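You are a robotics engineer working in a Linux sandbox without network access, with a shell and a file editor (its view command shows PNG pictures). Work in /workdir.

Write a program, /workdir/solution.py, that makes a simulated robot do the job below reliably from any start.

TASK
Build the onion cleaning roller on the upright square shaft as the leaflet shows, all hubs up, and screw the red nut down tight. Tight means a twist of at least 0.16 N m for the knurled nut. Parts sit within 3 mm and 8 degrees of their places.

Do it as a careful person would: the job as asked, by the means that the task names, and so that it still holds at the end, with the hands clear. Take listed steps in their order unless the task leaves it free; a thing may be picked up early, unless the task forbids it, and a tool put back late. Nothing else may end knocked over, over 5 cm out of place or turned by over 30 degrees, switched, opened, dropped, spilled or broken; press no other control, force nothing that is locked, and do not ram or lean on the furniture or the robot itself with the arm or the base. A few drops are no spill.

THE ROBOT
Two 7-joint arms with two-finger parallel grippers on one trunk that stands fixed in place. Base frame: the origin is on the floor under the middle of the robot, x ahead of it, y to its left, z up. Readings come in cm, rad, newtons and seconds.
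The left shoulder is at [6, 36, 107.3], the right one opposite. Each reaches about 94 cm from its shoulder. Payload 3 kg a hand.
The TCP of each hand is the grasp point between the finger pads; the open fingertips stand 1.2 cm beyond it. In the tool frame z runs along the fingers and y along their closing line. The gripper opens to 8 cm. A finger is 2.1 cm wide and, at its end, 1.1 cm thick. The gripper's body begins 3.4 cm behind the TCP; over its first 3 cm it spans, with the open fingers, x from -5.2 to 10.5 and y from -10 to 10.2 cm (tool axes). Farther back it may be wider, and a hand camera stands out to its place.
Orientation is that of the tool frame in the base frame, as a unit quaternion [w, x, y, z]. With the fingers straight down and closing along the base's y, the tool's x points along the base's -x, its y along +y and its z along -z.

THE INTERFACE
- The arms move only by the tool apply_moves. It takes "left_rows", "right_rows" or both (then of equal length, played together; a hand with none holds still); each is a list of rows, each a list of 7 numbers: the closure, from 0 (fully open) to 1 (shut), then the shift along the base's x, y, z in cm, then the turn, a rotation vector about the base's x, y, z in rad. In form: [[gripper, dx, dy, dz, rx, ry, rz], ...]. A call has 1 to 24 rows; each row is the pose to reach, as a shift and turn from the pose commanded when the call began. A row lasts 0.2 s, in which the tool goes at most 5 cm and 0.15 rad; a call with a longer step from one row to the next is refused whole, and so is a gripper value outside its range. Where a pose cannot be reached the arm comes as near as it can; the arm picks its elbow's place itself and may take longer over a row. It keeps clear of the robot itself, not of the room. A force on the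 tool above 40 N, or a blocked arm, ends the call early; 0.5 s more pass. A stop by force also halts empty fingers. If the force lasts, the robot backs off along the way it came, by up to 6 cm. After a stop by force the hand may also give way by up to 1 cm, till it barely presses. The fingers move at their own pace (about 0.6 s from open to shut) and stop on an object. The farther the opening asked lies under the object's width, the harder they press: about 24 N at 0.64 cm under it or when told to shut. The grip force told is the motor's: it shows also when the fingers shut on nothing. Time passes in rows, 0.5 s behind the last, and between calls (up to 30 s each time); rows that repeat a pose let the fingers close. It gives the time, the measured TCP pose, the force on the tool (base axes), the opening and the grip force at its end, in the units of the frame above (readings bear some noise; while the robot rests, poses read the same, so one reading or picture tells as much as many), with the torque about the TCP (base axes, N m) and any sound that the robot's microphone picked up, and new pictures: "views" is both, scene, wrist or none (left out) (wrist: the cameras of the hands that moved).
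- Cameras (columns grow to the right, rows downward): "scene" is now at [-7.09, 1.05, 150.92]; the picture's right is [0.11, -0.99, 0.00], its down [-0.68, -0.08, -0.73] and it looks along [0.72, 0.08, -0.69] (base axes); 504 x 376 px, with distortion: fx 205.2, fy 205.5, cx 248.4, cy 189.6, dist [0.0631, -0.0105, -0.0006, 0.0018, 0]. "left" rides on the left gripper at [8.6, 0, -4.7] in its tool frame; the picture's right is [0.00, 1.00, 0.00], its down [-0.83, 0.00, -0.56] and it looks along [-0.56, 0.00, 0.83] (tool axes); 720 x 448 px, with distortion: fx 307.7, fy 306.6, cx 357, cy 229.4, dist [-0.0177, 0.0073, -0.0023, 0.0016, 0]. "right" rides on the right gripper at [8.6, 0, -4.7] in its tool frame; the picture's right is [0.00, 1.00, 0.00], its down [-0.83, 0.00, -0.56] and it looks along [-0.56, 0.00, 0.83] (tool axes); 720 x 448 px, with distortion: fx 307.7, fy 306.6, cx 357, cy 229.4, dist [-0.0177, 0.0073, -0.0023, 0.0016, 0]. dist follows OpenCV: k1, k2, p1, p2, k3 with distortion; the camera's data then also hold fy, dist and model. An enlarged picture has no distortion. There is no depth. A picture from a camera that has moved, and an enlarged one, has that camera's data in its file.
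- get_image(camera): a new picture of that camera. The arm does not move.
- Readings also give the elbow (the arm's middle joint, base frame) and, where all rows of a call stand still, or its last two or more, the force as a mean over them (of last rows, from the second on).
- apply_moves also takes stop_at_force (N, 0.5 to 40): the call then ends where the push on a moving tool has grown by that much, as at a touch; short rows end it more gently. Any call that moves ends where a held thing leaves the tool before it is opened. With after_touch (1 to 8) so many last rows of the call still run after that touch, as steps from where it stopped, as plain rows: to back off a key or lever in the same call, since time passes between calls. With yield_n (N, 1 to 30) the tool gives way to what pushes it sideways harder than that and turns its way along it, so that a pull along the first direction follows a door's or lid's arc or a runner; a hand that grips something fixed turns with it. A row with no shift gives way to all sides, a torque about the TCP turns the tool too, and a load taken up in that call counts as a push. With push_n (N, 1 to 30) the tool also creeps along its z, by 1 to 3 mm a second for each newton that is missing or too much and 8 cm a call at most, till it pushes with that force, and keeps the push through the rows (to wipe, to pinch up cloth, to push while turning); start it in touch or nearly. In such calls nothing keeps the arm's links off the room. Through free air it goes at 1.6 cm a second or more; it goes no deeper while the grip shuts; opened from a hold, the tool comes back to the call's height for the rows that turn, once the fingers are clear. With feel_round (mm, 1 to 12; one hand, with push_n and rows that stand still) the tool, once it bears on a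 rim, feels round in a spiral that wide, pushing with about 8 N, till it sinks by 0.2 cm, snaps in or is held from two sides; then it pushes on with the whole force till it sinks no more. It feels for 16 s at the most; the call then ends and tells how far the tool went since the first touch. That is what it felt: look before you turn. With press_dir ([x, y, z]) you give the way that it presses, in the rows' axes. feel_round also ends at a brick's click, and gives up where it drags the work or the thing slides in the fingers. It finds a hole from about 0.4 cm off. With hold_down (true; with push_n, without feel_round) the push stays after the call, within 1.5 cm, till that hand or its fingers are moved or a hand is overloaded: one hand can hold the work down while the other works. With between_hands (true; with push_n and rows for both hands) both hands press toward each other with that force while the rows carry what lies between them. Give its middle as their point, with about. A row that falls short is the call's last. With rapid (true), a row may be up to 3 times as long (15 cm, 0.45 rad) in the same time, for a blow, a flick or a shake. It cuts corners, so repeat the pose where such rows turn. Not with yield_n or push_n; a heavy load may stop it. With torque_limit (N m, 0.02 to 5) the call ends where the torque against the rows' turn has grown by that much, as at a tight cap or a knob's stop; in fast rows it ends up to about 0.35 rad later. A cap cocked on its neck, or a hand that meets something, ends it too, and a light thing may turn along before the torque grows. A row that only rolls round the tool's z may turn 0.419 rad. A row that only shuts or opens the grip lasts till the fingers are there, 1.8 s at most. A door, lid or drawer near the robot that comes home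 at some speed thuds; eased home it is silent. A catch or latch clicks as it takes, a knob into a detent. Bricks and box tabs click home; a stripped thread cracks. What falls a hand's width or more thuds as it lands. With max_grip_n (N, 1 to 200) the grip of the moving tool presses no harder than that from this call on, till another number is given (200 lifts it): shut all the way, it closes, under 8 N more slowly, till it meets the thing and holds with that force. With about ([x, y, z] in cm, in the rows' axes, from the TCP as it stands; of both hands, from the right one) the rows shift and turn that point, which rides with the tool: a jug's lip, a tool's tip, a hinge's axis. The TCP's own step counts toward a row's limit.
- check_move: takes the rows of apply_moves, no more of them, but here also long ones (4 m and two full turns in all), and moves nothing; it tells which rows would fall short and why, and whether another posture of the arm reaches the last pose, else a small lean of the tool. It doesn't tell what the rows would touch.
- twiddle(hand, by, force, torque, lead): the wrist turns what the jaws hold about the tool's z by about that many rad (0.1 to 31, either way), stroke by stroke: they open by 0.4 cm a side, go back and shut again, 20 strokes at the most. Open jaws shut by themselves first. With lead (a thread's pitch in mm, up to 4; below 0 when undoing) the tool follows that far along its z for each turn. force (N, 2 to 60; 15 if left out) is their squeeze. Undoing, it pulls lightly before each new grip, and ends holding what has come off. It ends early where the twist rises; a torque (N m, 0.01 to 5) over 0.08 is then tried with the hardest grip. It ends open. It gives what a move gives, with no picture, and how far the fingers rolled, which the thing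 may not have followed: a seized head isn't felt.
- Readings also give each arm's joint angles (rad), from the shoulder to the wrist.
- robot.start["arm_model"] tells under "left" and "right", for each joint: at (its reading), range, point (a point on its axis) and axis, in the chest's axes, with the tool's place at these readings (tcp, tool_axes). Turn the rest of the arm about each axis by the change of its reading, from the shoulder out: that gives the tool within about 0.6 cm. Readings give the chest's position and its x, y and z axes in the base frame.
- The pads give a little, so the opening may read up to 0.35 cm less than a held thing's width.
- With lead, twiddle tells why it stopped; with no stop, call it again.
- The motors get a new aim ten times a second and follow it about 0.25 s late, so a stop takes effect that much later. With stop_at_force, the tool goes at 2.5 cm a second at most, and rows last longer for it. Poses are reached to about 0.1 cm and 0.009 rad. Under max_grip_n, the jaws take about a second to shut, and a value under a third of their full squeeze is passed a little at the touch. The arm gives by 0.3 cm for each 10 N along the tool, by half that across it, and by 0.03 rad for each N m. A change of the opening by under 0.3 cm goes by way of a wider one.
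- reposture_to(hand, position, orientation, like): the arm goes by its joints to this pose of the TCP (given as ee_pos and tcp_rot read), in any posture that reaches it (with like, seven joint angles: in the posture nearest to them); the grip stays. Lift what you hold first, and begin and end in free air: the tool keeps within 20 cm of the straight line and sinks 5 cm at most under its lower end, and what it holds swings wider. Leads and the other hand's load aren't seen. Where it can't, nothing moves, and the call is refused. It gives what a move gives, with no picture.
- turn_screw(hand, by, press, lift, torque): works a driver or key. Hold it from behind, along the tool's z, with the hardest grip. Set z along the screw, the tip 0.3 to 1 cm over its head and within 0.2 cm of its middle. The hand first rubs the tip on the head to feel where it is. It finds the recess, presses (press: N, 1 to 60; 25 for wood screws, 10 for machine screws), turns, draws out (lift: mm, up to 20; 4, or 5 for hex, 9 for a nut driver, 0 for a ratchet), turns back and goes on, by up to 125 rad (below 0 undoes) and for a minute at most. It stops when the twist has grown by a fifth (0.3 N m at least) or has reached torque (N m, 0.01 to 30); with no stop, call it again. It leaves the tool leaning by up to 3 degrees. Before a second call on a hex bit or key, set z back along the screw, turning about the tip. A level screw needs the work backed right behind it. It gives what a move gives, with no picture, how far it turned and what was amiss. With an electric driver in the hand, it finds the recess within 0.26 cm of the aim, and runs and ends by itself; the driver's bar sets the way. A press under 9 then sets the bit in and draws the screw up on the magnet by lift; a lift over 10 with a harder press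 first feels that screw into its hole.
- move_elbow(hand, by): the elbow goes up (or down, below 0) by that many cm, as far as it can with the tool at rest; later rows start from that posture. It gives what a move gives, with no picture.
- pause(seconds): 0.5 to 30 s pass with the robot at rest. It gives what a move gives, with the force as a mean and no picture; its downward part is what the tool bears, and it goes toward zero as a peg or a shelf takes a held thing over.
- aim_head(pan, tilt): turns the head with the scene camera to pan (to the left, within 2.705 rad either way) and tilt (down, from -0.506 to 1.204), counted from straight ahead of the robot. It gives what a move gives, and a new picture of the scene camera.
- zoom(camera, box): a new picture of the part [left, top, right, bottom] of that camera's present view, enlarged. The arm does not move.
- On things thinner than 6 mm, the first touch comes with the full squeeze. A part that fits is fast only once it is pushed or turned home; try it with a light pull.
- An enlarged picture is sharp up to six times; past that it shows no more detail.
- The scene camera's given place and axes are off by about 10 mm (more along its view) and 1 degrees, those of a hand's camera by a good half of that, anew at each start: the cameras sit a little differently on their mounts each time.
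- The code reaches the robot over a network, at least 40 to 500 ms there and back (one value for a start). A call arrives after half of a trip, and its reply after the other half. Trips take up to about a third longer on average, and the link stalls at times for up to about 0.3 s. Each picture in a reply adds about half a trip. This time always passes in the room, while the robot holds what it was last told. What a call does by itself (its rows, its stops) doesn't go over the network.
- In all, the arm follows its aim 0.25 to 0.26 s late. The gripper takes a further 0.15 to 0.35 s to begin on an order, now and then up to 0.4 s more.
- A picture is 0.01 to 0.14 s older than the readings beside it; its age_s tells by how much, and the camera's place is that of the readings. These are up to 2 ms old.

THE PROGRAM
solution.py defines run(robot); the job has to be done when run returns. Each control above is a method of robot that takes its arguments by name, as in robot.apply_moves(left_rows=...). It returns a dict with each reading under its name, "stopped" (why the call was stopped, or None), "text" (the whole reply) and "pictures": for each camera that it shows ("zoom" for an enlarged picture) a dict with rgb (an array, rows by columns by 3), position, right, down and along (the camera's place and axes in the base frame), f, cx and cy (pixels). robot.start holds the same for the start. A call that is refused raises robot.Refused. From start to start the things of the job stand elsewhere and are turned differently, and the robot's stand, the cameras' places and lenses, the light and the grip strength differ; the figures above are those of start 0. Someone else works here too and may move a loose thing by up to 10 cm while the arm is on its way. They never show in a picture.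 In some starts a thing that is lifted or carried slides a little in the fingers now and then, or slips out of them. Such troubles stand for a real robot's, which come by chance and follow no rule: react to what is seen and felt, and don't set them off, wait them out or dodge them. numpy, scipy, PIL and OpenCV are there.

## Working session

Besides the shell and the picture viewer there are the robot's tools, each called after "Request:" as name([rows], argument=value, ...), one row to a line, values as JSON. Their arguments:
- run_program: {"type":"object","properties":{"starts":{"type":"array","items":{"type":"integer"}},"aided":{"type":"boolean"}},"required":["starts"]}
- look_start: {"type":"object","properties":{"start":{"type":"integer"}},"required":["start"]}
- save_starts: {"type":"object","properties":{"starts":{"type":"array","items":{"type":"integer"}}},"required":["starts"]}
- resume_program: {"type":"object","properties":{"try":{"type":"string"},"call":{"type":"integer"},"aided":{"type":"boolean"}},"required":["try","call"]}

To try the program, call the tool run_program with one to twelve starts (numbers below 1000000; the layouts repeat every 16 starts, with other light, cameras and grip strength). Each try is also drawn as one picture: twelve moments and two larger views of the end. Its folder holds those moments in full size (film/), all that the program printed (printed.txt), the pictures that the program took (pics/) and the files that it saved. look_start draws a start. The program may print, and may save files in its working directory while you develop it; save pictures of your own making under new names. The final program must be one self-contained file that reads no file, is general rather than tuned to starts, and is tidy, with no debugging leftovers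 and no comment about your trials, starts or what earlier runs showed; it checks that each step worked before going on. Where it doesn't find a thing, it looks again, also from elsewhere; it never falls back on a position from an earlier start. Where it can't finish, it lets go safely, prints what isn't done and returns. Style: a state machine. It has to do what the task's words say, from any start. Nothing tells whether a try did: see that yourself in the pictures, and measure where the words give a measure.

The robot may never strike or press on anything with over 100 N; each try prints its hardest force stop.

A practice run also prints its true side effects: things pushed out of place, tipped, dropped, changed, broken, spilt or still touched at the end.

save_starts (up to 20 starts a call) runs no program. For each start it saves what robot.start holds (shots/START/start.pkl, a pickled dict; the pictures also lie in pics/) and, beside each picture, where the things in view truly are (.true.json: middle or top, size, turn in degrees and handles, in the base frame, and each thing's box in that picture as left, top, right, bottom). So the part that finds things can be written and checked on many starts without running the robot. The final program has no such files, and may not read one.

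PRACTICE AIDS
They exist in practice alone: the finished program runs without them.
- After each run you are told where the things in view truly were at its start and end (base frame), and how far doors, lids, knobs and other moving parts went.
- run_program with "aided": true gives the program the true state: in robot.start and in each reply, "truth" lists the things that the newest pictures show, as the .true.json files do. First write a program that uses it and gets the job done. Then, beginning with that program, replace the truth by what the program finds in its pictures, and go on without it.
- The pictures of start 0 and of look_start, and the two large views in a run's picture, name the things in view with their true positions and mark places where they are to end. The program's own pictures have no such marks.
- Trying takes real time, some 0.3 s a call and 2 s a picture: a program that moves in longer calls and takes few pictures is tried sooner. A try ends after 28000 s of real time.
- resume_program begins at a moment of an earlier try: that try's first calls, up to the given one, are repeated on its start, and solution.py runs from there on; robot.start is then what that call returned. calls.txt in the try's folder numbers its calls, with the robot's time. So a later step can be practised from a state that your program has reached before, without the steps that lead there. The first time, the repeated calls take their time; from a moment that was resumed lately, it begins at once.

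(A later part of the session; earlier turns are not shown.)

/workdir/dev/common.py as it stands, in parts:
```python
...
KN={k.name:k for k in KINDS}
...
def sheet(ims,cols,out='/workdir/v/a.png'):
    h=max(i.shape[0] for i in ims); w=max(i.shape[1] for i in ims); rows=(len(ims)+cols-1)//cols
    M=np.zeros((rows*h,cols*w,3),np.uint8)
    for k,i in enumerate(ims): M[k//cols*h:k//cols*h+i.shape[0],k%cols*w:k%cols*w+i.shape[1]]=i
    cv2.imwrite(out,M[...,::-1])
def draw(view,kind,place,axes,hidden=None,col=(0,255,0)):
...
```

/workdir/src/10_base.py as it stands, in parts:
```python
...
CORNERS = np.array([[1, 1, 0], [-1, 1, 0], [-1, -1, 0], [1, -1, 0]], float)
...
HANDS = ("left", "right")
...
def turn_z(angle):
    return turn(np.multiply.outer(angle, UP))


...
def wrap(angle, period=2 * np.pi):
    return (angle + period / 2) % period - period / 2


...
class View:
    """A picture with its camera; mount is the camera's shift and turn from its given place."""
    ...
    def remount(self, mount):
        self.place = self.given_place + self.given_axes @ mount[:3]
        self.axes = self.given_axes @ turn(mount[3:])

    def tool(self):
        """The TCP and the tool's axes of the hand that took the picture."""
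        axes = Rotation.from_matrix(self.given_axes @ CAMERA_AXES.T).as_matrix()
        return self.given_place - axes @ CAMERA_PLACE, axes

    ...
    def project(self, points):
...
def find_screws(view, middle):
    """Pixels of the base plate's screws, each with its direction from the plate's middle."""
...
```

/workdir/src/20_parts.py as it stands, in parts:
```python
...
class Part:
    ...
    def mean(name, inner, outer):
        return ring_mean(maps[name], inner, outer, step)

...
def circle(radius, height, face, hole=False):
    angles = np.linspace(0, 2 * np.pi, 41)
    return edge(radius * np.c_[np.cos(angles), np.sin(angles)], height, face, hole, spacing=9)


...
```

```bash
cd /workdir/runs/008_start0 && grep -E "calibrate|screws" log.txt | cut -c1-200; grep -E "  fit" log.txt | cut -c1-150; tail -22 log.txt | cut -c1-230
```

```text
   3   11.9   screws 4
   5   15.5   screws 4
   7   18.7   screws 2
   9   22.3   screws 3
   9   22.3   calibrate (array([-0.4 ,  0.05,  0.35, -0.01, -0.01,  0.01]), array([67.55,  4.02, 75.11]), 0.0004622253387279623, 0.03519346107808019) 0.1
  11   26.6   screws 4
  11   26.6   calibrate (array([-0.36,  0.02,  0.36, -0.01, -0.02,  0.01]), array([67.52,  4.02, 75.12]), -2.454165229559804e-06, 0.12220950263396446) 0.1
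  14   33.7   screws 4
  14   33.7   calibrate (array([-0.39,  0.03,  0.36, -0.01, -0.02,  0.01]), array([67.51,  4.02, 75.14]), -4.3920600387386745e-05, 0.08009397030284049) 0.1
  16   36.8   screws 4
  16   36.8   calibrate (array([-0.43,  0.06,  0.34, -0.01, -0.01,  0.01]), array([67.52,  4.04, 75.24]), 0.00023491322295907775, 0.22081692923205765) 0.1
  23   53.1   screws 4
  25   55.8   screws 4
  27   58.6   screws 4
  27   58.6   calibrate (array([0.26, 0.39, 0.76, 0.  , 0.  , 0.  ]), array([67.46,  4.03, 75.16]), -0.0002287600159939959, 0.02692421366423048) 0.1
  29   61.8   screws 2
  29   61.8   calibrate (array([0.26, 0.39, 0.76, 0.  , 0.  , 0.  ]), array([67.46,  4.03, 75.16]), -0.00022875937036701943, 0.026924077952543257) 0.1
  32   68.8   screws 4
  32   68.8   calibrate (array([0.19, 0.36, 0.73, 0.  , 0.  , 0.  ]), array([67.5 ,  4.  , 75.22]), 0.0006352461364004718, 0.09468042853526981) 0.0
  35   77.3   screws 4
  35   77.3   calibrate (array([0.24, 0.32, 0.74, 0.  , 0.  , 0.  ]), array([67.5 ,  4.01, 75.18]), 0.00043276401764878167, 0.1309997878459228) 0.1
  37   80.3   screws 4
  37   80.3   calibrate (array([0.25, 0.36, 0.77, 0.  , 0.  , 0.  ]), array([67.49,  4.  , 75.19]), 0.00018529398009036198, 0.14846177590584375) 0.1
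  42   94.9   fit ball bearing place [69.31 -6.64 74.04] moved [0.02 0.02 0.  ] turn [0. 0. 0.] score 0.79 1.7
  48  107.2   fit ball bearing place [ 67.69   4.3  100.6 ] moved [ 0.2   0.23 -0.31] turn [ 0.56 -1.45  0.  ] score 0.59 1.4
  56  119.1   fit ball bearing place [67.44  3.93 76.29] moved [-0.04 -0.07 -0.14] turn [0. 0. 0.] score 0.55 1.3
  58  124.2   fit end flange place [78.   -7.59 74.04] moved [0.46 0.43 0.  ] turn [  0.     0.   -20.75] score 0.69 1.4
  60  128.0   fit end flange place [78.   -7.53 74.04] moved [0.45 0.36 0.  ] turn [  0.     0.   -20.75] score 0.70 1.3
  66  140.0   fit end flange place [ 67.61   4.06 100.56] moved [ 0.09  0.11 -0.29] turn [-1.06  0.05 -0.84] score 0.46 1.1
  74  151.3   fit end flange place [67.4   3.98 77.67] moved [-0.09 -0.03  0.03] turn [0.   0.   1.05] score 0.43 1.1
  77  160.8   fit blue star place [62.44 18.09 74.09] moved [ 0.13 -0.11  0.  ] turn [ 0.    0.   15.15] score 0.73 1.8
  83  173.2   fit blue star place [ 67.55   3.96 100.65] moved [ 0.09 -0.05 -0.26] turn [ 0.04 -0.11 -0.05] score 0.48 1.5
  91  185.4   fit blue star place [67.53  4.08 78.91] moved [ 0.02  0.04 -0.08] turn [ 0.    0.   -0.19] score 0.55 1.4
  94  195.2   fit white spacer place [62.26 -7.21 74.04] moved [0.17 0.2  0.  ] turn [0. 0. 0.] score 0.79 0.9
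 102  210.9   fit white spacer place [ 63.63 -14.07  74.04] moved [0.17 0.2  0.  ] turn [0. 0. 0.] score 0.79 1.1
 108  223.1   fit white spacer place [ 67.6    4.28 100.54] moved [ 0.13  0.17 -0.38] turn [-0.97  0.08  0.  ] score 0.44 0.9
 116  234.9   fit white spacer place [67.45  3.99 80.77] moved [-0.03 -0.02  0.04] turn [0. 0. 0.] score 0.57 0.8
 119  243.5   fit yellow star place [62.87 34.46 74.09] moved [0.18 0.02 0.  ] turn [0.   0.   7.22] score 0.76 1.6
 125  256.6   fit yellow star place [ 67.75   4.01 100.61] moved [ 0.13 -0.   -0.32] turn [-0.08 -0.16 -0.4 ] score 0.48 1.3
 133  268.4   fit yellow star place [67.54  4.07 81.82] moved [ 0.02  0.04 -0.07] turn [ 0.    0.   -0.51] score 0.63 1.4
 136  278.4   fit white spacer place [72.26 -6.69 74.04] moved [0.11 0.22 0.  ] turn [0. 0. 0.] score 0.80 1.0
 142  286.8   fit white spacer place [72.28 -6.72 74.04] moved [0.02 0.27 0.  ] turn [0. 0. 0.] score 0.79 1.3
 148  298.7   fit white spacer place [ 67.51   4.51 100.46] moved [ 0.11  0.42 -0.31] turn [1.94 1.38 0.  ] score 0.47 1.0
 156  310.0   fit white spacer place [67.4   3.9  83.95] moved [-0.08 -0.1   0.31] turn [0. 0. 0.] score 0.58 1.0
 160  323.1   fit blue star place [77.44 15.43 74.09] moved [-0.17 -0.06  0.  ] turn [ 0.    0.   41.17] score 0.73 1.9
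 166  336.2   fit blue star place [ 67.43   3.89 100.62] moved [-0.11 -0.11 -0.2 ] turn [-0.21  0.02  0.03] score 0.48 1.4
 174  348.3   fit blue star place [67.54  4.05 84.69] moved [ 0.03  0.02 -0.11] turn [0.   0.   0.23] score 0.54 1.5
 177  358.8   fit white spacer place [ 59.71 -19.6   74.04] moved [0.3  0.07 0.  ] turn [0. 0. 0.] score 0.79 1.0
 183  371.2   fit white spacer place [ 67.72   4.09 100.58] moved [ 0.17  0.14 -0.18] turn [0.27 0.99 0.  ] score 0.41 1.0
 191  382.4   fit white spacer place [67.39  3.94 86.6 ] moved [-0.1  -0.06  0.06] turn [0. 0. 0.] score 0.56 1.0
 195  394.0   fit yellow star place [90.1  32.04 74.09] moved [-0.03  0.    0.  ] turn [ 0.    0.   12.19] score 0.83 2.1
 201  407.2   fit yellow star place [ 67.47   4.02 100.71] moved [ 0.03 -0.05 -0.13] turn [ 0.4  -0.48 -0.48] score 0.54 2.0
 209  419.7   fit yellow star place [67.54  4.02 87.59] moved [ 0.02 -0.02 -0.1 ] turn [ 0.    0.   -0.19] score 0.63 1.7
 212  430.5   fit white spacer place [ 66.5  -21.53  74.04] moved [0.34 0.08 0.  ] turn [0. 0. 0.] score 0.79 1.1
 218  443.1   fit white spacer place [ 67.73   4.15 100.54] moved [ 0.26  0.16 -0.33] turn [-0.65 -0.39 -0.01] score 0.45 1.6
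 226  455.4   fit white spacer place [67.39  4.   89.27] moved [-0.1  -0.01 -0.17] turn [0. 0. 0.] score 0.53 1.2
 231  468.1   fit blue star place [74.34 33.93 74.09] moved [0.25 0.09 0.  ] turn [ 0.    0.   12.65] score 0.71 1.9
 237  480.9   fit blue star place [ 67.65   4.03 100.63] moved [ 0.2   0.07 -0.23] turn [ 0.02  0.09 -0.14] score 0.48 2.0
 245  493.4   fit blue star place [67.55  4.02 90.39] moved [ 0.03 -0.02 -0.2 ] turn [ 0.    0.   -0.03] score 0.56 1.8
 250  506.7   fit end flange place [ 79.73 -16.96  74.04] moved [0.53 0.15 0.  ] turn [ 0.    0.   -6.62] score 0.69 1.9
 256  519.6   fit end flange place [ 67.62   3.94 100.73] moved [ 0.08  0.06 -0.2 ] turn [0.22 1.07 1.17] score 0.52 1.5
 264  531.4   fit end flange place [67.43  4.07 92.17] moved [-0.06  0.07 -0.17] turn [ 0.    0.   -0.43] score 0.40 1.5
 266  537.6   fit ball bearing place [ 71.94 -17.5   74.04] moved [0.09 0.07 0.  ] turn [0. 0. 0.] score 0.81 2.3
 272  551.2   fit ball bearing place [ 67.85   4.17 100.55] moved [ 0.37  0.17 -0.2 ] turn [ 1.22 -1.49 -0.  ] score 0.62 1.9
 280  562.7   fit ball bearing place [67.44  3.99 93.37] moved [-0.05 -0.02 -0.27] turn [0. 0. 0.] score 0.60 1.9
 282  569.8   fit white spacer place [ 62.42 -27.03  74.04] moved [ 0.31 -0.02  0.  ] turn [0. 0. 0.] score 0.78 1.5
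 288  582.7   fit white spacer place [ 67.75   4.19 100.49] moved [ 0.29  0.12 -0.33] turn [-0.29 -2.    0.  ] score 0.47 1.2
 296  594.0   fit white spacer place [67.39  3.96 94.61] moved [-0.1  -0.04 -0.23] turn [0. 0. 0.] score 0.59 0.9
 299  603.3   fit drive pulley place [ 86.42 -27.98  74.04] moved [0.18 0.07 0.  ] turn [ 0.    0.   26.51] score 0.80 1.2
 305  616.5   fit drive pulley place [ 67.35   3.83 100.66] moved [-0.18  0.02 -0.2 ] turn [ 0.05  0.59 -1.33] score 0.64 1.1
 313  626.5   fit drive pulley place [67.59  4.   95.84] moved [ 0.1  -0.01 -0.1 ] turn [0.   0.   1.04] score 0.76 1.4
 315  632.9   fit knurled nut place [ 76.1  -28.26  74.04] moved [-0.09 -0.06  0.  ] turn [0. 0. 0.] score 0.73 1.5
 321  646.3   fit knurled nut place [ 66.8    4.32 100.34] moved [-0.55  0.24 -0.44] turn [1.67 2.74 0.02] score 0.49 1.1
 323  649.0   fit knurled nut place [ 67.61   3.99 100.91] moved [ 0.03 -0.01  0.02] turn [ 0.   -0.43  0.01] score 0.51 1.2
 329  681.1   fit knurled nut place [67.47  4.1  96.84] moved [-0.02  0.1  -0.69] turn [0. 0. 0.] score 0.35 1.2
 317  638.6    move right 8 {'stop_at_force': 6} [76.1, -28.19, 75.73] F [0.0, -0.3, 0.6] w 4.56 q [-0.13  0.95  0.28  1.49 -0.34  0.75 -2.11]  
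 318  640.4    move right 1 {} [76.1, -28.2, 75.72] F [-0.4, 0.2, -0.2] w 3.05 q [-0.13  0.95  0.28  1.49 -0.34  0.75 -2.11]  
 319  641.5    move right 2 {} [76.04, -28.22, 79.22] F [-0.1, -0.4, 0.1] w 3.05 q [-0.14  0.88  0.3   1.52 -0.33  0.79 -2.11]  
 319  641.5 CARRY 15 knurled nut
 319  641.5    plan 14 / 19 (-0.78, 1.0, array([67.49,  4.  , 95.99,  2.79,  0.  ,  0.  ]))
 320  646.3    move right 20 {} [67.4, 4.08, 102.41] F [1.3, 0.5, -0.3] w 3.05 q [ 0.22  0.7   0.52  1.26 -0.34  1.27 -2.05]  
 321  646.3   fit knurled nut place [ 66.8    4.32 100.34] moved [-0.55  0.24 -0.44] turn [1.67 2.74 0.02] score 0.49 1.1
 321  646.3    plan 14 / 19 (-2.43, 0.46, array([67.94,  3.83, 96.45,  2.79,  0.01,  0.05]))
 321  646.3 CARRY 15 knurled nut
 321  646.3    plan 14 / 19 (-2.43, 0.46, array([67.94,  3.83, 96.45,  2.79,  0.01,  0.05]))
 322  649.0    move right 2 {} [68.07, 3.79, 103.01] F [-0.1, -0.1, -1.4] w 3.05 q [ 0.24  0.69  0.5   1.24 -0.38  1.27 -2.04]  
 323  649.0   fit knurled nut place [ 67.61   3.99 100.91] moved [ 0.03 -0.01  0.02] turn [ 0.   -0.43  0.01] score 0.51 1.2
 323  649.0    plan 14 / 19 (-2.97, 1.0, array([67.92,  3.84, 96.43,  2.79,  0.01,  0.05]))
 323  649.0 SCREW 15 knurled nut
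 324  651.7    move right 2 {} [68.02, 3.79, 101.8] F [-0.1, -0.1, -0.5] w 3.05 q [ 0.24  0.71  0.5   1.25 -0.38  1.26 -2.04]  
 325  655.0    move right 19 {'stop_at_force': 3} [67.97, 3.86, 100.56] F [0.5, -0.2, 0.6] w 3.05 q [ 0.24  0.71  0.5   1.27 -0.39  1.23 -2.03] stopped in row 13 (right hand): the force on the tool changed by as much as was asked;
 326  678.3    twiddle {'hand': 'right', 'by': 31, 'lead': 1.25, 'torque': 0.3} the grip shut on nothing t: 678.3 | left_ee_pos: [43.95, 35.99, 116.25] | left_tcp_rot: [-0.001, 0.016, 1.0, 0.001] | left_wrist_force: [0.3, -0.5, 0.
 327  679.8    move right 1 {} [67.89, 3.92, 100.23] F [0.4, 0.9, 0.7] w 4.56 q [ 0.33  0.69  0.36  1.29 -0.29  1.2  -1.2 ]  
 327  679.8 CHECK 15 knurled nut
 328  681.1    move right 3 {} [67.92, 3.99, 105.32] F [0.9, 0.9, -0.4] w 4.56 q [ 0.34  0.66  0.37  1.2  -0.28  1.31 -1.21]  
 329  681.1   fit knurled nut place [67.47  4.1  96.84] moved [-0.02  0.1  -0.69] turn [0. 0. 0.] score 0.35 1.2
 330  686.5    move right 16 {} [44.07, -36.12, 116.42] F [0.7, 0.3, -0.3] w 4.56 q [-0.1  -0.57  0.08  2.38  0.04  1.32 -0.07]  
```

View /workdir/runs/008_start0/film.png

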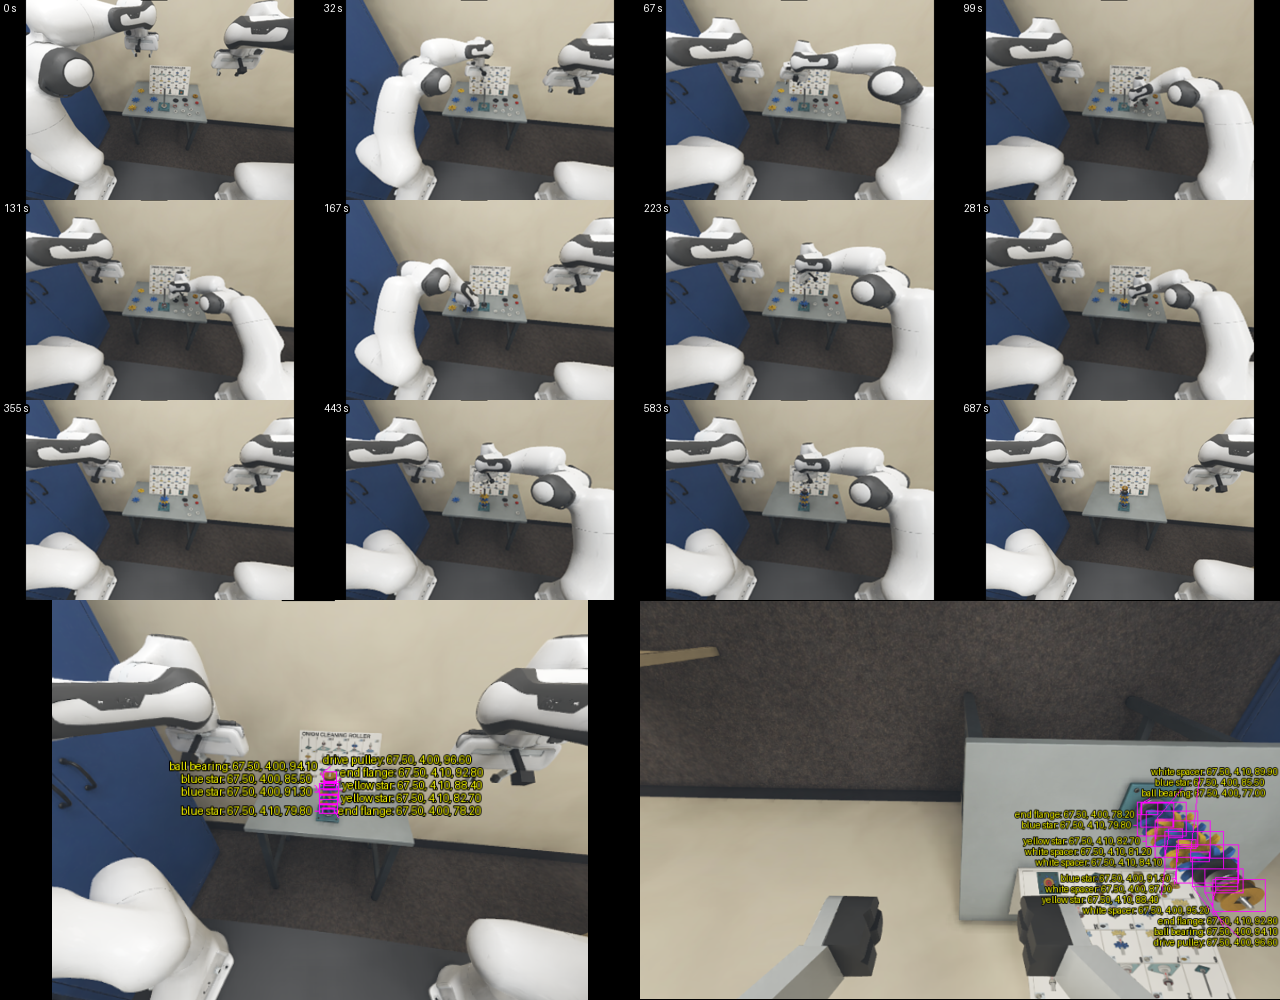

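```bash
cd /workdir/dev && cat >> common.py <<'E'
def log(run):
    d=glob.glob('/workdir/runs/%s*'%run)[0]
    return pickle.load(open(d+'/log.pkl','rb'))
def vw(e):
    p=dict(e['pic']); p['rgb']=cv2.imdecode(p.pop('png'),1); return View(p,e['mount'])
def tr(e,name,place):
    c=[t for t in e['truth'] or [] if t['name']==name]
    return min(c,key=lambda t:np.linalg.norm(np.array(t['centre'])-place)) if c else None
E
cat > t6.py <<'E'
from common import *
ims=[]
for e in log(sys.argv[1]):
    if e['f']=='fit_part' and e['state']==sys.argv[2]:
        k=KN[e['kind']]; v=vw(e); p,a,sc=e['out']; t=tr(e,k.name,p)
        if t: print(e['n'],e['hand'],k.name,'err',p+a[:,2]*k.height/2-t['centre'],'guess err',e['args'][0]+e['args'][1][:,2]*k.height/2-t['centre'],'tilt',t['tilt'],round(np.degrees(np.arccos(a[2,2])),1),'yaw',round(wrap(np.degrees(np.arctan2(a[1,0],a[0,0]))-t['yaw'],90),1),'tcp',v.tool()[0])
        if e['step'] in eval(sys.argv[3]): ims.append(draw(v,k,p,a))
sheet(ims,2)
E
python3 t6.py 008 carry "(0,1,3,14,15)"
```

```text
48 right ball bearing err [ 0.07  0.09 -0.2 ] guess err [-0.11 -0.13  0.11] tilt 0 1.6 yaw -28.1 tcp [ 67.49   4.07 102.36]
66 right end flange err [ 0.01  0.07 -0.19] guess err [-0.08 -0.06  0.1 ] tilt 0 0.6 yaw -1.0 tcp [ 67.52   3.94 102.5 ]
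83 left blue star err [ 0.05  0.06 -0.15] guess err [-0.04  0.11  0.12] tilt 0 0.3 yaw -0.3 tcp [ 67.46   4.02 103.07]
108 right white spacer err [-0.    0.09 -0.21] guess err [-0.13 -0.09  0.17] tilt 0 1.0 yaw 13.1 tcp [ 67.47   4.11 102.37]
125 left yellow star err [ 0.15  0.01 -0.19] guess err [0.02 0.01 0.13] tilt 0 0.3 yaw -0.2 tcp [ 67.62   4.01 103.08]
148 right white spacer err [ 0.02  0.29 -0.29] guess err [-0.11 -0.11  0.03] tilt 0 2.6 yaw -20.9 tcp [ 67.4    4.09 102.23]
166 left blue star err [ 0.03 -0.   -0.18] guess err [0.14 0.11 0.03] tilt 0 0.5 yaw -0.3 tcp [ 67.49   3.97 103.16]
183 right white spacer err [ 0.03  0.09 -0.17] guess err [-0.15 -0.05  0.01] tilt 0 1.2 yaw -5.5 tcp [ 67.56   3.95 102.21]
201 left yellow star err [ 0.06  0.02 -0.09] guess err [0.04 0.07 0.05] tilt 0 0.3 yaw -0.4 tcp [ 67.35   4.29 103.38]
218 right white spacer err [ 0.12  0.06 -0.21] guess err [-0.14 -0.11  0.12] tilt 0 0.9 yaw -1.3 tcp [ 67.46   3.99 102.32]
237 left blue star err [ 0.15  0.03 -0.17] guess err [-0.06 -0.04  0.07] tilt 1 0.1 yaw -0.3 tcp [ 67.44   3.96 103.02]
256 right end flange err [-0.07  0.04 -0.12] guess err [-0.16 -0.02  0.08] tilt 0 0.7 yaw 1.0 tcp [ 67.53   3.88 102.58]
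272 right ball bearing err [ 0.14  0.06 -0.25] guess err [-0.21 -0.1  -0.05] tilt 0 1.7 yaw -3.7 tcp [ 67.49   4.   102.2 ]
288 right white spacer err [ 0.13  0.09 -0.26] guess err [-0.14 -0.03  0.07] tilt 0 1.8 yaw 3.6 tcp [ 67.47   4.07 102.27]
305 right drive pulley err [-0.04  0.03 -0.14] guess err [0.13 0.01 0.06] tilt 0 0.6 yaw -1.0 tcp [ 67.47   3.81 102.49]
321 right knurled nut err [-0.47  0.19 -0.37] guess err [ 0.04 -0.02  0.07] tilt 0 3.1 yaw -3.6 tcp [ 67.34   4.08 102.42]
323 right knurled nut err [-0.4   0.19 -0.39] guess err [-0.42  0.2  -0.41] tilt 3 0.3 yaw -2.6 tcp [ 68.03   3.83 103.01]
```

View /workdir/v/a.png

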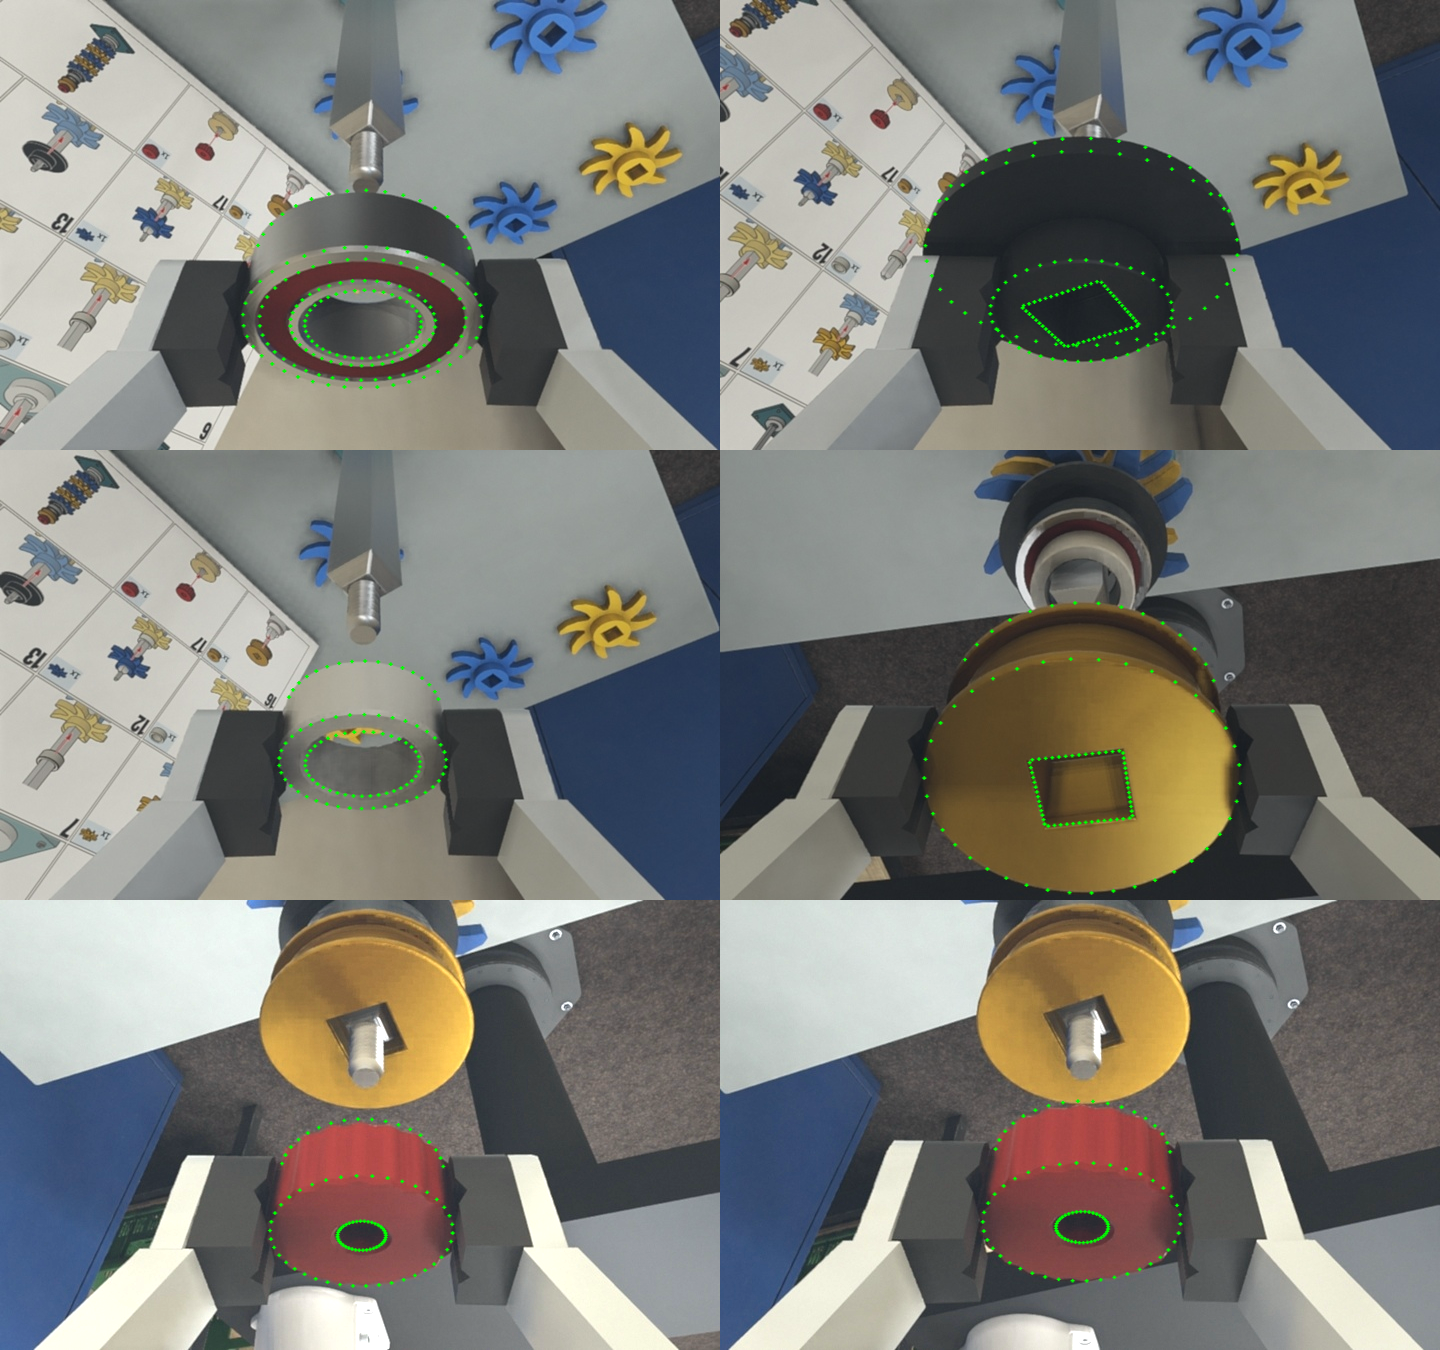

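```bash
cd /workdir/dev && cat > t7.py <<'E'
from common import *
np.set_printoptions(precision=3)
data={'left':[],'right':[]}
for run in ['007','008']:
  for e in log(run):
    if e['f']=='find_screws':
        v=vw(e); sc=find_screws(v,np.array([67.53,4.01,75.15])); data[e['hand']].append((v,sc,e['n'],run))
for e in pickle.load(open('/workdir/runs/004_start0/log.pkl','rb')):
    if e['tag']=='base':
        v=View(e['pic']); data['left'].append((v,find_screws(v,np.array([67.53,4.01,75.15])),0,'004'))
def res(g,show=False):
    out=[]
    for k,h in enumerate(data):
        for v,sc,n,run in data[h]:
            if not sc: continue
            v.remount(g[6*k:6*k+6]); f0=v.focal.copy(); v.focal=f0*(1+g[17+k])
            idx=[round((a-np.pi/4)/(np.pi/2))%4 for a,_ in sc]
            P=g[12:15]+(CORNERS[idx]*g[16])@turn_z(g[15]).T
            r=v.project(P)-[p for _,p in sc]; v.focal=f0
            out+=list(r.ravel())
            if show: print(h,run,n,round(f0[0]),'px',v.project(P).mean(0).round(),np.round(r.mean(0),2),np.round(np.abs(r-r.mean(0)).max(),2),len(sc),v.picture.get('age_s'))
    return np.r_[out,g[17:]*W]
for W in (1e5,1):
    g=np.r_[np.zeros(12),67.53,4.01,75.15,0,4.21,0,0]
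    f=least_squares(res,g,x_scale=np.r_[[1,1,1,.03,.03,.03]*2,1,1,1,.03,1,.01,.01]); print(f.x[:6],f.x[6:12],f.x[12:],np.sqrt(np.mean(f.fun**2)))
    if W>1: res(f.x,True)
ims=[]
for h in data:
    for v,sc,n,run in data[h]:
        if run=='008':
            im=np.ascontiguousarray(v.picture['rgb']).copy()
            for a,p in sc: cv2.circle(im,(int(p[0]*16),int(p[1]*16)),30,(255,0,0),-1,16,4)
            ims.append(cv2.resize(im,(480,300),interpolation=cv2.INTER_AREA))
sheet(ims,4)
E
python3 t7.py
```

```text
[-0.39   0.061  0.317 -0.01  -0.015  0.014] [0.286 0.385 0.77  0.001 0.001 0.002] [67.499  4.02  75.272  0.     4.197 -0.    -0.   ] 0.6130204110447022
left 007 3 908 px [369. 208.] [ 0.11 -0.95] 0.32 4 0.032
left 007 5 869 px [377. 198.] [ 0.85 -0.04] 0.17 4 0.021
left 007 7 947 px [370. 211.] [ 0.03 -0.07] 0.19 4 0.022
left 007 9 1026 px [360. 217.] [-0.65  0.33] 0.18 4 0.037
left 007 11 1118 px [455. 154.] [-0.43  1.54] 0.21 2 0.035
left 007 13 856 px [388. 156.] [ 0.03 -0.2 ] 0.46 3 0.044
left 008 3 945 px [367. 215.] [-0.7  -0.24] 0.13 4 0.033
left 008 5 831 px [380. 211.] [-0.52  0.59] 0.15 4 0.031
left 008 7 906 px [394. 231.] [-0.56  0.61] 0.02 2 0.036
left 008 9 887 px [368. 183.] [-0.01  0.66] 0.1 3 0.04
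left 008 11 971 px [363. 216.] [-0.38  0.28] 0.26 4 0.042
left 008 14 919 px [364. 221.] [ 0.14 -0.2 ] 0.11 4 0.025
left 008 16 1277 px [356. 224.] [ 0.96 -0.09] 0.12 4 0.016
left 004 0 1342 px [363. 224.] [ 0.31 -0.01] 0.2 4 0.033
left 004 0 1292 px [398. 233.] [-0.93 -0.23] 0.3 4 0.028
left 004 0 1241 px [351. 195.] [ 0.4  -0.05] 0.16 2 0.033
left 004 0 1226 px [197. 219.] [1.5  0.13] 0.0 1 0.018
left 004 0 1326 px [367. 229.] [ 0.84 -0.25] 0.18 4 0.031
left 004 0 1073 px [353. 221.] [-0.26 -0.37] 0.44 4 0.035
right 007 20 907 px [355. 206.] [ 0.64 -0.01] 0.15 4 0.04
right 007 22 870 px [353. 206.] [ 1.64 -0.47] 0.13 4 0.019
right 007 24 868 px [353. 206.] [0.16 0.78] 0.18 4 0.05
right 007 26 1030 px [359. 219.] [-1.05  0.1 ] 0.09 4 0.031
right 007 28 1098 px [265. 149.] [-1.33 -1.38] 0.06 2 0.019
right 007 30 838 px [364. 107.] [-0.61  0.87] 0.31 2 0.031
right 007 32 1202 px [376. 166.] [ 1.26 -0.13] 0.27 3 0.026
right 008 23 969 px [350. 208.] [-0.37  0.29] 0.15 4 0.026
right 008 25 855 px [361. 207.] [-0.23 -0.26] 0.17 4 0.047
right 008 27 905 px [343. 210.] [-0.22  0.08] 0.18 4 0.022
right 008 29 1333 px [280. 285.] [-0.78 -1.12] 0.04 2 0.03
right 008 32 852 px [362. 215.] [ 0.12 -0.76] 0.27 4 0.039
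right 008 35 1314 px [361. 221.] [-0.24  0.68] 0.37 4 0.032
right 008 37 871 px [360. 216.] [0.13 0.51] 0.25 4 0.034
[-0.39   0.06   0.324 -0.01  -0.015  0.014] [0.291 0.372 0.845 0.001 0.001 0.002] [67.499  4.02  75.27   0.     4.197 -0.    -0.002] 0.6096900026075306
```

View /workdir/v/a.png

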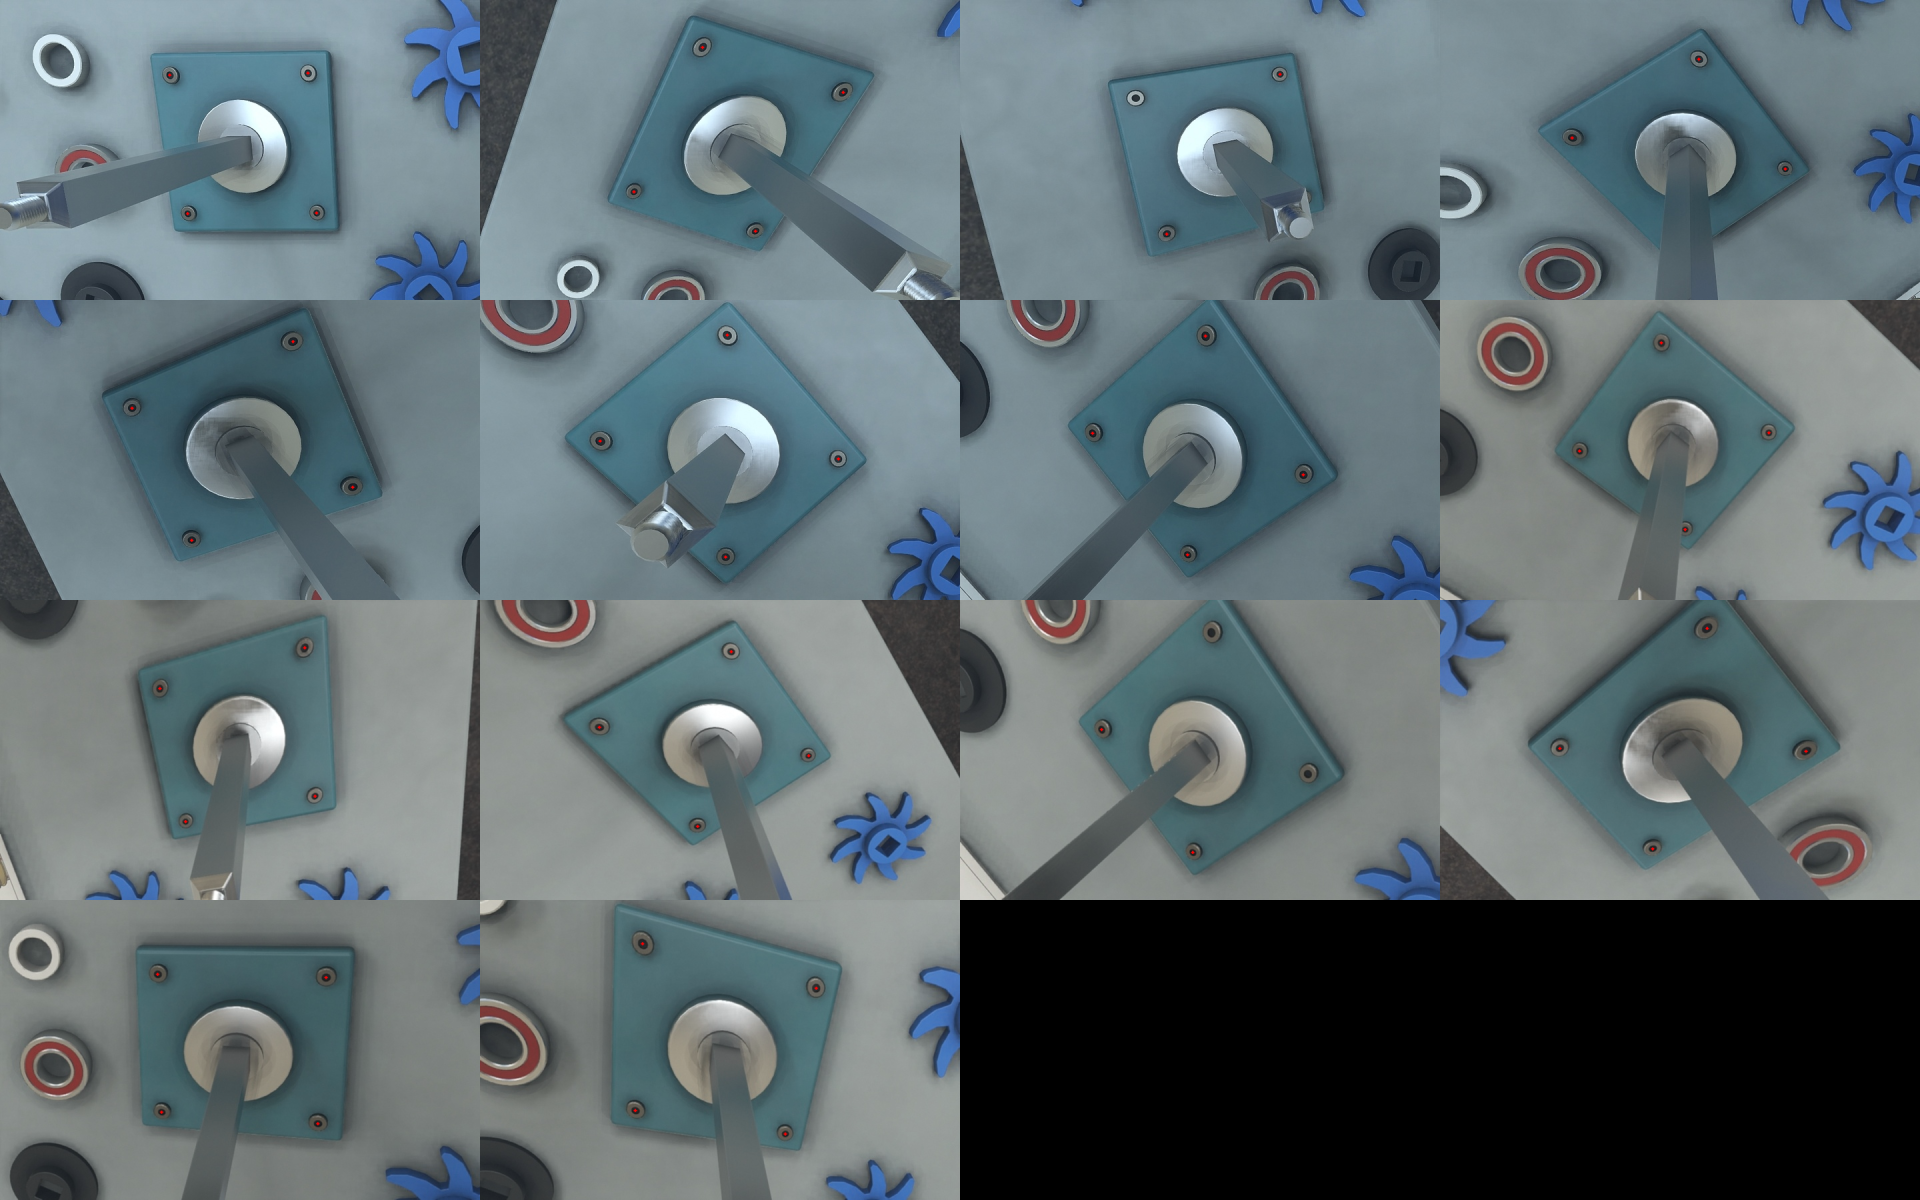

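```bash
cd /workdir/dev && cat > t8.py <<'E'
from common import *
np.set_printoptions(precision=5)
L=pickle.load(open('/workdir/runs/004_start0/log.pkl','rb'))
for e in L[:9]: print(e['tag'],{k:v for k,v in e['pic'].items() if k!='rgb'})
E
python3 t8.py; cat /workdir/runs/008_start0/pics/$(ls /workdir/runs/008_start0/pics | grep json | grep -v true | sed -n 5p); ls /workdir/runs/008_start0/pics | head; du -sh /workdir/runs/*; df -h /workdir | tail -1
```

```text
full {'position': array([ 53.31,   7.93, 116.7 ]), 'right': array([-0.0006,  1.    , -0.0002]), 'down': array([0.8268, 0.0007, 0.5624]), 'along': array([ 0.5624,  0.0001, -0.8268]), 'f': 307.7, 'cx': 357.0, 'cy': 229.4, 'fy': 306.6, 'dist': array([-0.0177,  0.0073, -0.0023,  0.0016,  0.    ]), 'model': 'radial', 'age_s': 0.023}
base {'position': array([ 53.32,   7.96, 116.71]), 'right': array([-0.0007,  1.    , -0.0008]), 'down': array([0.8268, 0.0011, 0.5625]), 'along': array([ 0.5625, -0.0003, -0.8268]), 'f': 1342.5, 'cx': 461.7, 'cy': 617.8, 'age_s': 0.033}
tip {'position': array([ 53.32,   7.97, 116.71]), 'right': array([-0.0007,  1.    , -0.0009]), 'down': array([0.8268, 0.0012, 0.5625]), 'along': array([ 0.5625, -0.0004, -0.8268]), 'f': 1831.2, 'cx': 622.2, 'cy': 99.1, 'age_s': 0.023}
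full {'position': array([ 63.04,  18.07, 114.62]), 'right': array([ 0.9322,  0.3619, -0.0015]), 'down': array([ 0.2997, -0.7695,  0.564 ]), 'along': array([ 0.203 , -0.5262, -0.8258]), 'f': 307.7, 'cx': 357.0, 'cy': 229.4, 'fy': 306.6, 'dist': array([-0.0177,  0.0073, -0.0023,  0.0016,  0.    ]), 'model': 'radial', 'age_s': 0.028}
base {'position': array([ 63.03,  18.05, 114.62]), 'right': array([ 0.9319,  0.3628, -0.0015]), 'down': array([ 0.3004, -0.7692,  0.564 ]), 'along': array([ 0.2036, -0.526 , -0.8258]), 'f': 1291.7, 'cx': 398.4, 'cy': 577.6, 'age_s': 0.028}
tip {'position': array([ 63.02,  18.05, 114.62]), 'right': array([ 0.9318,  0.3631, -0.0014]), 'down': array([ 0.3006, -0.7692,  0.5641]), 'along': array([ 0.2037, -0.5259, -0.8258]), 'f': 1801.6, 'cx': 468.6, 'cy': -23.4, 'age_s': 0.028}
full {'position': array([ 61.34,  -4.31, 114.74]), 'right': array([-0.8404,  0.5419, -0.0008]), 'down': array([0.447 , 0.6943, 0.564 ]), 'along': array([ 0.3063,  0.4737, -0.8257]), 'f': 307.7, 'cx': 357.0, 'cy': 229.4, 'fy': 306.6, 'dist': array([-0.0177,  0.0073, -0.0023,  0.0016,  0.    ]), 'model': 'radial', 'age_s': 0.043}
base {'position': array([ 61.34,  -4.28, 114.75]), 'right': array([-0.8398,  0.5429, -0.001 ]), 'down': array([0.4477, 0.6938, 0.5641]), 'along': array([ 0.307 ,  0.4733, -0.8257]), 'f': 1240.8, 'cx': 349.5, 'cy': 660.5, 'age_s': 0.033}
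tip {'position': array([ 61.34,  -4.28, 114.75]), 'right': array([-0.8397,  0.543 , -0.0011]), 'down': array([0.4478, 0.6937, 0.5642]), 'along': array([ 0.3072,  0.4732, -0.8256]), 'f': 1668.4, 'cx': 326.9, 'cy': 206.3, 'age_s': 0.043}
{"position": [55.35, 7.82, 115.22], "right": [0.9446, 0.2667, -0.1916], "down": [0.3284, -0.7757, 0.5391], "along": [-0.0048, -0.572, -0.8202], "f": 830.9, "cx": -82.5, "cy": 590.7, "age_s": 0.031}000_left.json
000_left.png
000_right.json
000_right.png
000_scene.json
000_scene.png
004_zoom.json
004_zoom.png
007_zoom.json
007_zoom.png
1.1M	/workdir/runs/002_start1
8.0M	/workdir/runs/003_start0
48M	/workdir/runs/004_start0
33M	/workdir/runs/005_start0
12M	/workdir/runs/006_start0
17M	/workdir/runs/007_start0
49M	/workdir/runs/008_start0
/dev/vda        252G  1.6G   80G   2% /
```

```bash
cd /workdir/dev && cat > t7.py <<'E'
from common import *
np.set_printoptions(precision=3)
data={'left':[],'right':[]}
for run in ['007','008']:
  for e in log(run):
    if e['f']=='find_screws':
        v=vw(e); sc=find_screws(v,np.array([67.53,4.01,75.15])); data[e['hand']].append((v,sc,e['n'],run))
for e in pickle.load(open('/workdir/runs/004_start0/log.pkl','rb')):
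    if e['tag']=='base':
        v=View(e['pic']); data['left'].append((v,find_screws(v,np.array([67.53,4.01,75.15])),0,'004'))
def res(g,runs,hands,K,W):
    out=[]
    for k,h in enumerate(data):
        if h not in hands: continue
        for v,sc,n,run in data[h]:
            if len(sc)<2 or run not in runs: continue
            v.remount(g[6*k:6*k+6])
            idx=[round((a-np.pi/4)/(np.pi/2))%4 for a,_ in sc]
            P=g[12:15]+(CORNERS[idx]*g[16])@turn_z(g[15]).T
            r=v.project(P)-[p for _,p in sc]
            out+=list((r-K*r.mean(0)).ravel())
    return np.r_[out,(g[16]-4.2)*W,g[:12]*np.r_[[.15]*3,[5]*3,[.15]*3,[5]*3]]
for K in (0,.75,.9):
  print('K',K)
  for runs,hands,W in [(('004','007','008'),HANDS,0),(('004','007','008'),HANDS,1e4),(('008',),['left'],1e4),(('007',),['left'],1e4),(('004',),['left'],1e4),(('008',),['right'],1e4),(('007',),['right'],1e4)]:
    g=np.r_[np.zeros(12),67.53,4.01,75.15,0,4.21]
    f=least_squares(res,g,args=(runs,hands,K,W)); print(runs,f.x[:6] if 'left' in hands else '',f.x[6:12] if 'right' in hands else '',f.x[12:],np.sqrt(np.mean(f.fun**2)).round(2))
E
python3 t7.py
```

```text
K 0
('004', '007', '008') [-0.393  0.063  0.317 -0.01  -0.015  0.014] [0.285 0.388 0.771 0.001 0.001 0.002] [67.498  4.019 75.275  0.     4.196] 0.59
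('004', '007', '008') [-0.394  0.063  0.315 -0.01  -0.015  0.014] [0.281 0.383 0.767 0.001 0.001 0.002] [67.499  4.018 75.258  0.     4.2  ] 0.6
('008',) [-0.428  0.052  0.318 -0.011 -0.014  0.014]  [67.521  4.031 75.26   0.     4.2  ] 0.3
('007',) [-0.559  0.307  0.342 -0.005 -0.011  0.015]  [67.534  4.028 75.278 -0.     4.2  ] 0.18
('004',) [-0.457  0.077  0.297 -0.01  -0.013  0.012]  [67.524  4.007 75.255  0.002  4.2  ] 0.13
('008',)  [0.255 0.413 0.783 0.003 0.001 0.002] [67.477  4.007 75.232  0.     4.2  ] 0.26
('007',)  [0.182 0.581 0.789 0.006 0.003 0.004] [67.446  4.009 75.303 -0.001  4.2  ] 0.18
K 0.75
('004', '007', '008') [-0.401  0.047  0.302 -0.011 -0.015  0.014] [0.239 0.399 0.787 0.002 0.002 0.003] [67.497  4.02  75.27  -0.     4.197] 0.18
('004', '007', '008') [-0.4    0.044  0.298 -0.011 -0.015  0.014] [0.238 0.392 0.782 0.002 0.002 0.003] [67.499  4.019 75.249 -0.     4.2  ] 0.18
('008',) [-0.407  0.044  0.318 -0.011 -0.014  0.013]  [67.524  4.031 75.235  0.     4.2  ] 0.1
('007',) [-0.445  0.086  0.291 -0.011 -0.013  0.013]  [67.534  4.027 75.263  0.001  4.2  ] 0.09
('004',) [-0.429  0.064  0.293 -0.011 -0.013  0.012]  [67.527  4.011 75.257  0.002  4.2  ] 0.08
('008',)  [0.247 0.408 0.788 0.002 0.002 0.002] [67.474  4.009 75.238 -0.     4.2  ] 0.1
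('007',)  [0.208 0.383 0.78  0.002 0.003 0.003] [67.45   4.007 75.247 -0.     4.2  ] 0.08
K 0.9
('004', '007', '008') [-0.398  0.039  0.29  -0.011 -0.014  0.013] [0.225 0.405 0.784 0.002 0.002 0.003] [67.497  4.024 75.272  0.     4.198] 0.11
('004', '007', '008') [-0.397  0.037  0.286 -0.011 -0.015  0.013] [0.226 0.401 0.78  0.002 0.002 0.003] [67.498  4.023 75.258  0.     4.2  ] 0.11
('008',) [-0.402  0.035  0.331 -0.011 -0.014  0.013]  [67.524  4.037 75.218  0.     4.2  ] 0.06
('007',) [-0.428  0.073  0.257 -0.011 -0.012  0.011]  [67.537  4.028 75.295  0.003  4.2  ] 0.08
('004',) [-0.412  0.059  0.285 -0.011 -0.014  0.012]  [67.535  4.021 75.267  0.002  4.2  ] 0.07
('008',)  [0.245 0.403 0.792 0.003 0.002 0.003] [67.472  4.009 75.234 -0.     4.2  ] 0.07
('007',)  [0.212 0.356 0.762 0.001 0.002 0.003] [67.451  4.008 75.258  0.     4.2  ] 0.06
```

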